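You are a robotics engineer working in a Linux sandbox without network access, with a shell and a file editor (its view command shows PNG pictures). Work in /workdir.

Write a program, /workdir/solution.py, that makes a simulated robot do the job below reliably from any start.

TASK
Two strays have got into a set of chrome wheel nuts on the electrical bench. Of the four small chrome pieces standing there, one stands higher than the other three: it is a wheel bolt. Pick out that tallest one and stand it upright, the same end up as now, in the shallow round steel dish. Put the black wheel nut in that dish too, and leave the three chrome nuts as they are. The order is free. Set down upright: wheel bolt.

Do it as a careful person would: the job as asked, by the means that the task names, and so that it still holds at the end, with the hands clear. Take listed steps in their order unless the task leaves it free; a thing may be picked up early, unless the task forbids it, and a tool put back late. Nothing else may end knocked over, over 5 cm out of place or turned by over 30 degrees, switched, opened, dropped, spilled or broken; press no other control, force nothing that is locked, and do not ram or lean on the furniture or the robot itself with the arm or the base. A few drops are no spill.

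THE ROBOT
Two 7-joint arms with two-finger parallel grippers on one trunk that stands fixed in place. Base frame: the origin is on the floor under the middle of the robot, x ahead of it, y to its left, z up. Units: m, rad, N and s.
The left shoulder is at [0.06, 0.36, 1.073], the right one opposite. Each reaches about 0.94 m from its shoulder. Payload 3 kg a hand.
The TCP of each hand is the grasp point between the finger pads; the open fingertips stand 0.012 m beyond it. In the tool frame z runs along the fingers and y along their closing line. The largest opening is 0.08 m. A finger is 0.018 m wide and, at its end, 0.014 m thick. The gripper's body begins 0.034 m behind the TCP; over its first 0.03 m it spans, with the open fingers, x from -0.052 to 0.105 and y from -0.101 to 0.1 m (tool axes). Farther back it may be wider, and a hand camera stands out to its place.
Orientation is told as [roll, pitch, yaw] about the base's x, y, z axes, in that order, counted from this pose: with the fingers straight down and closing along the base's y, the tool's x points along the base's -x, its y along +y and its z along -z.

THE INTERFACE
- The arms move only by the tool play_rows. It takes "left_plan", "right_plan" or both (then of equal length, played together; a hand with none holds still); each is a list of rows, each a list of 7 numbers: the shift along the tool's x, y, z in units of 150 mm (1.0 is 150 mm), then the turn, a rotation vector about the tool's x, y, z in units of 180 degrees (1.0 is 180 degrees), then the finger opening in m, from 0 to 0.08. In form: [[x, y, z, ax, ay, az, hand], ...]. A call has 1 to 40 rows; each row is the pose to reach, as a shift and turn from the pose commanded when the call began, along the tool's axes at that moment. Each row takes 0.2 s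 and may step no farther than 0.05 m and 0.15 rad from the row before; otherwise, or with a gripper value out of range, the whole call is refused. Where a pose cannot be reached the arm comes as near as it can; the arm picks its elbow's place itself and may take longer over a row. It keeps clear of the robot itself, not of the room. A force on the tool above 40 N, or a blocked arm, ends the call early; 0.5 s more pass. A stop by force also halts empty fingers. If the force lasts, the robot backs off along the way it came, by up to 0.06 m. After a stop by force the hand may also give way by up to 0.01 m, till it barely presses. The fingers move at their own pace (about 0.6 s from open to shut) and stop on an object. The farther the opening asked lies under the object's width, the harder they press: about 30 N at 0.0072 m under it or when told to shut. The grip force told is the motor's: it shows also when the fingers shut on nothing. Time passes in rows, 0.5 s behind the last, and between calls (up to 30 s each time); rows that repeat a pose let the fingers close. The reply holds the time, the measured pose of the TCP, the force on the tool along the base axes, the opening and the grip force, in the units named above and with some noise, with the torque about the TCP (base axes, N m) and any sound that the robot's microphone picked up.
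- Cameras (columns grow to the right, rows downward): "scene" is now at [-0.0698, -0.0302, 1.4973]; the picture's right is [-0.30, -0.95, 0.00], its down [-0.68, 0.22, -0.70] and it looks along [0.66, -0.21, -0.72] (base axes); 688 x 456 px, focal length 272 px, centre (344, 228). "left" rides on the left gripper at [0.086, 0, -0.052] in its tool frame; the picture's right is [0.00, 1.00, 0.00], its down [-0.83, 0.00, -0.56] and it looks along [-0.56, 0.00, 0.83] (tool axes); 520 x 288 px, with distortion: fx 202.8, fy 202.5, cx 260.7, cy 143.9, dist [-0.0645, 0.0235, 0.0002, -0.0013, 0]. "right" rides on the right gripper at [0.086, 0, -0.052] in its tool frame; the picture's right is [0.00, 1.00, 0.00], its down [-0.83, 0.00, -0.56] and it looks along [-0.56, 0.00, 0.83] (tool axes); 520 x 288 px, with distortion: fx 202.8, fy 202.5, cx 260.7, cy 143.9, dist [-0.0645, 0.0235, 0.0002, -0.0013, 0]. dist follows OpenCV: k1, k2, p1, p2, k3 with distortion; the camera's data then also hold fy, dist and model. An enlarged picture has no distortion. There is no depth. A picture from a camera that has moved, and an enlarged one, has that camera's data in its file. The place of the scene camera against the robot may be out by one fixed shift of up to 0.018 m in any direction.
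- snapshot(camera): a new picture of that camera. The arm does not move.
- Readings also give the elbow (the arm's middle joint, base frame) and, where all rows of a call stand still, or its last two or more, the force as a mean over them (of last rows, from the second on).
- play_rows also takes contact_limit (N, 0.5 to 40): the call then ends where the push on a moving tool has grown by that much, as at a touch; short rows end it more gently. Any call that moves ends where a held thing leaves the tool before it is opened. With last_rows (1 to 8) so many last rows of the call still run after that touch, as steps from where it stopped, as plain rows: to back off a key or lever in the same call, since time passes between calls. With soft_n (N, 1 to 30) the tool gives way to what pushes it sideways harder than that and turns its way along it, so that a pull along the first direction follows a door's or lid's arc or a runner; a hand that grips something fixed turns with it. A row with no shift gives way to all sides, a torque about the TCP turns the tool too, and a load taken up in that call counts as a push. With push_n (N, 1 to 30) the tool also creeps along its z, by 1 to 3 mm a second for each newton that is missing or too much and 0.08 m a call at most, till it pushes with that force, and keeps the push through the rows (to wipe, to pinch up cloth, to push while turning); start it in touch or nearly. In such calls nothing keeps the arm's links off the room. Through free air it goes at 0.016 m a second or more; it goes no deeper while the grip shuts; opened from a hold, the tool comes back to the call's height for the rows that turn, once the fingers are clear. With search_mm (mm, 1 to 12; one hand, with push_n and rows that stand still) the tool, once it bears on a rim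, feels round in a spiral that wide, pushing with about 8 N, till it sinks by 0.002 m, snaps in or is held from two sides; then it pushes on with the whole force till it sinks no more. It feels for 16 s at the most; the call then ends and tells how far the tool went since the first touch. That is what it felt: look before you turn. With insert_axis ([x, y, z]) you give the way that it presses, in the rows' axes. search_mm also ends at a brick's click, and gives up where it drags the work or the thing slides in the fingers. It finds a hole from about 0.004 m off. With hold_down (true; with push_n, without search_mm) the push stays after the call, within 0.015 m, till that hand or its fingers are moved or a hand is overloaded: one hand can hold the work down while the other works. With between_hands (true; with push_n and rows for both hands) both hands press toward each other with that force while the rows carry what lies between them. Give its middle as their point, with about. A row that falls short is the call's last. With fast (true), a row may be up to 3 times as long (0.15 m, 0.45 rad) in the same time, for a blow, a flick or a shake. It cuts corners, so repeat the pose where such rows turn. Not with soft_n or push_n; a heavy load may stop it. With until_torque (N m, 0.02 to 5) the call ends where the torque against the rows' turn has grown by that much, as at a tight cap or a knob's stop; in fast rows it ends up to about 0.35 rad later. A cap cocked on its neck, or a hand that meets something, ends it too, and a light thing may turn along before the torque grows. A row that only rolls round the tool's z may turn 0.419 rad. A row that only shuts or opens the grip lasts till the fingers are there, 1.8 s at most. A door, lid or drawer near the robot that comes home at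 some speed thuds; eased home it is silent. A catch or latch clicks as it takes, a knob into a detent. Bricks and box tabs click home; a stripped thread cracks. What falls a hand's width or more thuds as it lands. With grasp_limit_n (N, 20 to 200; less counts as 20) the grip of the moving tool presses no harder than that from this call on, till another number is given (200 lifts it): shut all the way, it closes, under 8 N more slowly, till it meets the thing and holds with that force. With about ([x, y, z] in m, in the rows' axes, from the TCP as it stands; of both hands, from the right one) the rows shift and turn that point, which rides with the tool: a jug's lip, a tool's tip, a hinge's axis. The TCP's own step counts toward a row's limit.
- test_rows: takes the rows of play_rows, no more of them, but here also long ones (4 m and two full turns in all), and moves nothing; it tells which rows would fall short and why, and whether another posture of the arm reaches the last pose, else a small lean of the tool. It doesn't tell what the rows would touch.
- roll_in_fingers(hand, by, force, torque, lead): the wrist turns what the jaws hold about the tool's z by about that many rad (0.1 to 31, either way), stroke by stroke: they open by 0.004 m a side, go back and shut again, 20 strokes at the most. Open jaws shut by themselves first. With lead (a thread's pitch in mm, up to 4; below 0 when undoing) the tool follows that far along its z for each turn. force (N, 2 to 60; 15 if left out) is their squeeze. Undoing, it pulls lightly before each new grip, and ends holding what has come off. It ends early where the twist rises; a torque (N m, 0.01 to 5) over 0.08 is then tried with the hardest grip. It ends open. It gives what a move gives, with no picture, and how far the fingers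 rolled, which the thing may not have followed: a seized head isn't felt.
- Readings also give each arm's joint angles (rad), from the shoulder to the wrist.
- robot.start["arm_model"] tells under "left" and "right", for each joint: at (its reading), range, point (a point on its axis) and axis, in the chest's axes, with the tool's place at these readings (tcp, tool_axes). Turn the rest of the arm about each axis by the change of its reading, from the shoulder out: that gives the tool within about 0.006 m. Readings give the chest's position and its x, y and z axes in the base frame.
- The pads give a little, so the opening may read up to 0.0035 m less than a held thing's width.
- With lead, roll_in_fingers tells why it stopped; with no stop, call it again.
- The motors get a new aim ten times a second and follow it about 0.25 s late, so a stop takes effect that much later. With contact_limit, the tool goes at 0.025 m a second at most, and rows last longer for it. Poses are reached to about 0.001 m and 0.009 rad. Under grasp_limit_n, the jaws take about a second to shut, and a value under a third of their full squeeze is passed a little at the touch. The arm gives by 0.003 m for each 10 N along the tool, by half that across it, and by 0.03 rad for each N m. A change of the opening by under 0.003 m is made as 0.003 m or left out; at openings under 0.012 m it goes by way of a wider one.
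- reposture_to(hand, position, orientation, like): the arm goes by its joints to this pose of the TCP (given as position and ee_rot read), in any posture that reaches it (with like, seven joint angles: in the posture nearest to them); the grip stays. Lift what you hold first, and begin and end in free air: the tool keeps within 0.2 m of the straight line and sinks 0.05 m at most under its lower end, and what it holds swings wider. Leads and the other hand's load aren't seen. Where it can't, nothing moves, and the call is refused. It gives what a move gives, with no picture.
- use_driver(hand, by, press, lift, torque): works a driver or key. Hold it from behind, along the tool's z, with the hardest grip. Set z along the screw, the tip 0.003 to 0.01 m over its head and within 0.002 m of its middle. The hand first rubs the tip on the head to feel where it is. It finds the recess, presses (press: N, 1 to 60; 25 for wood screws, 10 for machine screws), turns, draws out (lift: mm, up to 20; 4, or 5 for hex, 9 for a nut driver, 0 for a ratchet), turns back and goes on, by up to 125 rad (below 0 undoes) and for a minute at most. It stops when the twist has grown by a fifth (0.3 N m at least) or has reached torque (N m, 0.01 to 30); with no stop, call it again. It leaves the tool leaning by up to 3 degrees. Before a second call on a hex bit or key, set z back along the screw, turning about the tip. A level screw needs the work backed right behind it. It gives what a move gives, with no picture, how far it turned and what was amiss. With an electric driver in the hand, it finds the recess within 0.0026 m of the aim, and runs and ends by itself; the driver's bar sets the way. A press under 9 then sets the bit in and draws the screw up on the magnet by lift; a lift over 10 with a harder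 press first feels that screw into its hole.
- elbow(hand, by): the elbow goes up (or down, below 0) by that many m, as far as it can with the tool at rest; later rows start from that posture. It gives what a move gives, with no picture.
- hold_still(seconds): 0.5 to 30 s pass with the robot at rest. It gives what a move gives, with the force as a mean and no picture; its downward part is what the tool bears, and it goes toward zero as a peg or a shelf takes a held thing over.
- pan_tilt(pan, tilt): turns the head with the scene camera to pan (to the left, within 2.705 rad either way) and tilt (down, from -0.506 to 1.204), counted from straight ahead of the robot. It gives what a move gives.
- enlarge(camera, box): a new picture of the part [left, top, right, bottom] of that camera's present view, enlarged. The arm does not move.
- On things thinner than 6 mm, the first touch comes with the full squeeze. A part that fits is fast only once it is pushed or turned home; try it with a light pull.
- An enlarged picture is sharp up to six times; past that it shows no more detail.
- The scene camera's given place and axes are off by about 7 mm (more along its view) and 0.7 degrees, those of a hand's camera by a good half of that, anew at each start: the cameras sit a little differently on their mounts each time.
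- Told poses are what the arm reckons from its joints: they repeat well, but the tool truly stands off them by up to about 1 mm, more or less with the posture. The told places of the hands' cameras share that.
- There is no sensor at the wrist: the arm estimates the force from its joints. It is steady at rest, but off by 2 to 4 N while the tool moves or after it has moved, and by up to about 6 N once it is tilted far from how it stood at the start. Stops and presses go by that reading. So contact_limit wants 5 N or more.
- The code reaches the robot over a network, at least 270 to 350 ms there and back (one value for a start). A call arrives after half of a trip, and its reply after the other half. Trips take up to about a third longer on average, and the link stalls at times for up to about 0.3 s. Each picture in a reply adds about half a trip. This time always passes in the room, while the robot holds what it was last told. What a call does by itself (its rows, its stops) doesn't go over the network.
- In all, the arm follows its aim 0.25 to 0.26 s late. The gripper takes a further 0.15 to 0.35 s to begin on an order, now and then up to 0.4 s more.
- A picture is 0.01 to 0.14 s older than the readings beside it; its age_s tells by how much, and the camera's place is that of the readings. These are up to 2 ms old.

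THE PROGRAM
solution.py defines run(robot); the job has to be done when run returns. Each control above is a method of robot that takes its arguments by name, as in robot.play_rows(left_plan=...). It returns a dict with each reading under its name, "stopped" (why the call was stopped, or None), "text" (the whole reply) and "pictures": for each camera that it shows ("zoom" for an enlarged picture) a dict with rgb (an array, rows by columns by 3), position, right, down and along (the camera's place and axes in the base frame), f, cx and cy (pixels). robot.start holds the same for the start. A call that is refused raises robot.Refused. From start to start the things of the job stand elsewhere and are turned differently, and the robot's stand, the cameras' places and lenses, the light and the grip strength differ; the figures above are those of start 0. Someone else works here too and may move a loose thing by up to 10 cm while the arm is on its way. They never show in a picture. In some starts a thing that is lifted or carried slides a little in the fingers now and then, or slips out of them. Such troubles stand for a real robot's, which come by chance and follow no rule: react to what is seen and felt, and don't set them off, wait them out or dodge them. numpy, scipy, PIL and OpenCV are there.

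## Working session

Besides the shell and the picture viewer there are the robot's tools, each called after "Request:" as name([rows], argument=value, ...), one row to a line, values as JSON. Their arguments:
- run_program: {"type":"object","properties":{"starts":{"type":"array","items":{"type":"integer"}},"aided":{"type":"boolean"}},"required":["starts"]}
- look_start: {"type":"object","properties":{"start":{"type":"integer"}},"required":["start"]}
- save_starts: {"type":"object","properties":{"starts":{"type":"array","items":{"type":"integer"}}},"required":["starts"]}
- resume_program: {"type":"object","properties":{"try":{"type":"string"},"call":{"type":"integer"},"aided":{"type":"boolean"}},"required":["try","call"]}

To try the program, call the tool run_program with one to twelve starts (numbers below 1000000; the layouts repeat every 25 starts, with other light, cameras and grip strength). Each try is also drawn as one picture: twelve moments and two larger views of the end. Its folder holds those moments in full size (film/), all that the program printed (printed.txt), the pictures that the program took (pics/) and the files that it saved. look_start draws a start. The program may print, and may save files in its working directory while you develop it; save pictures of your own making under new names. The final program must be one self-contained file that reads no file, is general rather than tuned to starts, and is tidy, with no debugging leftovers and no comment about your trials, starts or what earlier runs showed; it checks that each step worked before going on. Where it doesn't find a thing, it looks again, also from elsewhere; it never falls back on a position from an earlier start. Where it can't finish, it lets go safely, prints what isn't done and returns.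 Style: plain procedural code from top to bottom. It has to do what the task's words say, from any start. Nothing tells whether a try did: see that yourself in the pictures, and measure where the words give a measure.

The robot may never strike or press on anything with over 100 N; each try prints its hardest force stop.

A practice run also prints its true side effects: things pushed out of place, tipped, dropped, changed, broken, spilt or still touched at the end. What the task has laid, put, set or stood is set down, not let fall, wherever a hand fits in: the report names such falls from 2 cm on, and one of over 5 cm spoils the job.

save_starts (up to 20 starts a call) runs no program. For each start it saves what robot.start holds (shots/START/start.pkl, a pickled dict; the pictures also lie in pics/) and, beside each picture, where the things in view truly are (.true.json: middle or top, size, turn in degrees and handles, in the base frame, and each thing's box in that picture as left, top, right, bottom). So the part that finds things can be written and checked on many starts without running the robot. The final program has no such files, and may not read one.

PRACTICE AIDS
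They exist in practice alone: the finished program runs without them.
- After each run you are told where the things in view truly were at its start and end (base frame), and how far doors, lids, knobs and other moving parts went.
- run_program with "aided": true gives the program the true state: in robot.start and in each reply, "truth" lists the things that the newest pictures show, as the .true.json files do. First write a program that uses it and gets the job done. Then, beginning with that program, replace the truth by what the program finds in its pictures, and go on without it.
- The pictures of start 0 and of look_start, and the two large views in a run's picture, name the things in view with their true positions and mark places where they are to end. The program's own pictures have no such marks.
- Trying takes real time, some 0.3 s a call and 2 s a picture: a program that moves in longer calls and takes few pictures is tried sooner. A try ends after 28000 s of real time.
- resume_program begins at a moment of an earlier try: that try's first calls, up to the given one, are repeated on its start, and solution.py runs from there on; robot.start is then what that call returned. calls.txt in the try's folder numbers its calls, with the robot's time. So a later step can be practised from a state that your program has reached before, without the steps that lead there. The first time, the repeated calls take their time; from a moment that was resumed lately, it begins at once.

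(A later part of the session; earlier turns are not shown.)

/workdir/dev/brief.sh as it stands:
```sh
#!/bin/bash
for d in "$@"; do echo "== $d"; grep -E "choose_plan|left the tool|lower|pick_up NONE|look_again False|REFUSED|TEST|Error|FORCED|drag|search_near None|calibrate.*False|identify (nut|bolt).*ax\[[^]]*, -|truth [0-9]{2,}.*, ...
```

```bash
cd /workdir; cp dev/core.py solution.py; for s in 16 22; do echo "== $s"; grep -E "choose_plan|set_fingers 0.000|pick_up|STOP|FAIL|truth.*(wheel|dish)|lower" runs/026_start$s/log.txt | sed -E 's/ \[[0-9.]+s v([0-9]+)\]/ v\1/; s/; the commanded.*//; s/ F \[.*//' | cut -c1-190; done
```

```text
== 16
  13.7    truth 0 wheel bolt ([0.565, 0.053, 0.884], 0)
  13.7    truth 0 top dish ([0.864, -0.097, 0.874], None)
  13.7    truth 0 black wheel nut ([0.558, -0.052, 0.875], 0)
 136.3 choose_plan nut dish right cost 1.95 short 0.0 grip 0.0/0.0 pick [0.557, -0.051, 0.885, 3.665, -0.262] place [0.845, -0.104, 0.899, 2.618, -0.262] room 35.1 0.6 v34
 147.8 set_fingers 0.000 -> 0.0211 v36
 147.8 pick_up ok v36
 147.8    STOP stopped in row 11 (right hand): the held thing left the tool
 150.9 follow FAIL right miss [-0.2132, -0.0004, -0.0276, 0.7197, -0.0022] gap 0.0
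 160.0    truth 37 black wheel nut ([0.603, -0.103, 0.875], 0)
 199.1 choose_plan nut dish right cost 1.99 short 0.0 grip 0.0/0.0 pick [0.602, -0.103, 0.885, 1.745, -0.262] place [0.845, -0.104, 0.899, 2.618, -0.262] room 20.8 0.6 v42
 210.1 set_fingers 0.000 -> 0.0191 v44
 210.1 pick_up ok v44
 215.2    truth 45 black wheel nut ([0.847, -0.104, 0.924], 0)
 218.9    STOP stopped in row 16 (right hand): the force on the tool changed by as much as was asked; the
 223.1 follow FAIL right miss [0.0006, 0.0003, 0.0041, 0.0012, 0.0038] gap 0.0191
 223.1 lower True dz 0.1
 232.7    truth 46 black wheel nut ([0.847, -0.103, 0.889], 0)
 250.4 choose_plan bolt dish right cost 0.70 short 0.0 grip 0.0/0.0 pick [0.565, 0.054, 0.898, 3.665, -0.524] place [0.875, -0.085, 0.912, 2.793, -0.524] room 38.1 3.8 v48
 261.9 set_fingers 0.000 -> 0.0116 v50
 261.9 pick_up ok v50
 261.9    STOP stopped in row 6 (right hand): the held thing left the tool
 263.8 follow FAIL right miss [-0.2807, 0.1212, -0.0929, 0.7927, -0.0014] gap 0.0
 278.0    truth 51 wheel bolt ([0.565, 0.054, 0.884], 0)
 321.2 choose_plan bolt dish right cost 0.70 short 0.0 grip 0.0/0.0 pick [0.564, 0.054, 0.898, 3.665, -0.524] place [0.875, -0.085, 0.912, 2.793, -0.524] room 38.6 3.8 v56
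 332.6 set_fingers 0.000 -> 0.0106 v58
 332.6 pick_up ok v58
 332.6    STOP stopped in row 5 (right hand): the held thing left the tool
 334.3 follow FAIL right miss [-0.2965, 0.1317, -0.0937, 0.8317, -0.0034] gap 0.0
 348.5    truth 59 wheel bolt ([0.564, 0.056, 0.884], 0)
 390.2 choose_plan bolt dish right cost 0.70 short 0.0 grip 0.0/0.0 pick [0.564, 0.056, 0.898, 3.665, -0.524] place [0.875, -0.085, 0.912, 2.793, -0.524] room 38.5 3.8 v64
 401.4 set_fingers 0.000 -> 0.0106 v66
 401.4 pick_up ok v66
 401.4    STOP stopped in row 6 (right hand): the held thing left the tool
 403.3 follow FAIL right miss [-0.2822, 0.1241, -0.0927, 0.7857, 0.0016] gap 0.0
 417.8    truth 67 wheel bolt ([0.562, 0.056, 0.884], 0)
 460.3 choose_plan bolt dish right cost 0.70 short 0.0 grip 0.0/0.0 pick [0.562, 0.056, 0.898, 3.665, -0.524] place [0.875, -0.085, 0.912, 2.793, -0.524] room 39.7 3.8 v72
 471.7 set_fingers 0.000 -> 0.0106 v74
 471.7 pick_up ok v74
 478.1    truth 75 wheel bolt ([0.874, -0.084, 1.008], 0)
 485.6    STOP stopped in row 17 (right hand): the force on the tool changed by as much as was asked; the
 489.8 follow FAIL right miss [-0.0004, 0.0001, 0.005, -0.0035, 0.0016] gap 0.0106
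 489.8 lower True dz 1.0
 499.5    truth 76 wheel bolt ([0.875, -0.084, 0.898], 0)
== 22
  13.4    truth 0 wheel bolt ([0.691, 0.006, 0.884], 0)
  13.4    truth 0 top dish ([0.879, 0.022, 0.874], None)
  13.4    truth 0 black wheel nut ([0.772, -0.199, 0.875], 0)
 140.1 choose_plan nut dish right cost 1.38 short 0.0 grip 0.0/0.0 pick [0.774, -0.2, 0.885, 3.316, -0.524] place [0.861, 0.016, 0.899, 3.491, -0.524] room 22.9 2.6 v34
 150.8 set_fingers 0.000 -> 0.0202 v36
 150.8 pick_up ok v36
 150.8    STOP stopped in row 12 (right hand): the held thing left the tool
 153.8 follow FAIL right miss [-0.1043, -0.1224, -0.0262, -0.1035, 0.0016] gap 0.0
 163.8    truth 37 black wheel nut ([0.733, -0.131, 0.875], 0)
 211.2 choose_plan nut dish left cost 1.25 short 0.0 grip 0.0/0.0 pick [0.734, -0.131, 0.885, -0.873, 0.611] place [0.891, 0.022, 0.899, -0.349, 0.611] room 11.9 7.3 v42
 222.5 set_fingers 0.000 -> 0.019 v44
 222.5 pick_up ok v44
 222.5    STOP stopped in row 5 (left hand): the held thing left the tool
 224.2 follow FAIL left miss [-0.1489, -0.1361, -0.0067, -0.4752, -0.0049] gap 0.0
 241.2    truth 45 black wheel nut ([0.709, -0.123, 0.87], 90)
 281.8 choose_plan nut dish left cost 1.56 short 0.01 grip -0.004/0.0 pick [0.714, -0.125, 0.876, -3.632, -0.524] place [0.87, 0.031, 0.9, -3.84, -0.524] room 18.9 6.1 v50
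 293.1 set_fingers 0.000 -> 0.0207 v52
 293.1 pick_up ok v52
 293.1    STOP stopped in row 12 (left hand): the held thing left the tool
 296.3 follow FAIL left miss [-0.0591, -0.0833, 0.0079, 0.0925, -0.0014] gap 0.0
 306.2    truth 53 black wheel nut ([0.802, -0.075, 0.87], 90)
 369.7 choose_plan nut dish left cost 2.66 short 0.01 grip -0.004/0.7 pick [0.805, -0.078, 0.876, -3.355, -0.524] place [0.87, 0.031, 0.9, -3.84, -0.524] room 5.2 6.1 v61
 380.9 set_fingers 0.000 -> 0.0209 v63
 380.9 pick_up ok v63
 380.9    STOP stopped in row 6 (left hand): the held thing left the tool
 382.8 follow FAIL left miss [-0.0502, -0.0869, 0.0085, 0.349, 0.0016] gap 0.0
 391.6    truth 64 black wheel nut ([0.813, -0.07, 0.87], 90)
 449.3 choose_plan nut dish right cost 2.30 short 0.01 grip -0.004/0.0 pick [0.817, -0.071, 0.876, 3.075, -0.698] place [0.871, 0.017, 0.9, 3.491, -0.698] room 4.0 3.8 v72
 461.1 set_fingers 0.000 -> 0.0207 v74
 461.1 pick_up ok v74
 464.5    truth 75 black wheel nut ([0.865, 0.014, 0.923], 90)
 471.3 lower True dz -0.9
 486.2    truth 76 black wheel nut ([0.866, 0.014, 0.884], 90)
 503.8 choose_plan bolt dish left cost 0.61 short 0.0 grip 0.0/0.0 pick [0.69, 0.005, 0.898, -3.491, -0.524] place [0.873, 0.046, 0.912, -3.665, -0.524] room 34.8 4.5 v78
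 514.5 set_fingers 0.000 -> 0.012 v80
 514.5 pick_up ok v80
 518.9    truth 81 wheel bolt ([0.873, 0.048, 0.94], 0)
 522.9    STOP stopped in row 18 (left hand): the force on the tool changed by as much as was asked; the 
 527.5 follow FAIL left miss [-0.0001, 0.0002, 0.0042, -0.0075, -0.0004] gap 0.012
 527.5 lower True dz 0.2
 536.4    truth 82 wheel bolt ([0.874, 0.046, 0.898], 0)
```

```bash
cd /workdir; cmp solution.py runs/025_start15/solution.py && echo "identical to the tested file"; grep -nE "^import|^from|#" solution.py; cat runs/025_start*/printed.txt | wc -c
```

```text
identical to the tested file
10:import cv2
11:import numpy as np
12:from scipy import ndimage
13:from scipy.spatial.transform import Rotation
23:FREE, TIGHT = 0.001, -0.004  # least room round the hand for a grip: as wished, and as a last resort
41:# Solids of revolution: side profile and sharp rings as (radius, height over the foot).
42:# Grips on a lying piece are (place along the axis from the middle, width there).
64:# ---------------------------------------------------------------- geometry
114:# ---------------------------------------------------------------- the arms
260:# ---------------------------------------------------------------- pictures
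343:# ---------------------------------------------------------------- finding things
647:# ---------------------------------------------------------------- planning
821:        # The rim can keep a leaning hand from bringing a lying nut right down to the floor.
898:# ---------------------------------------------------------------- handling
914:    # The flatter the view, the less it tells of how far away the piece is.
0
```

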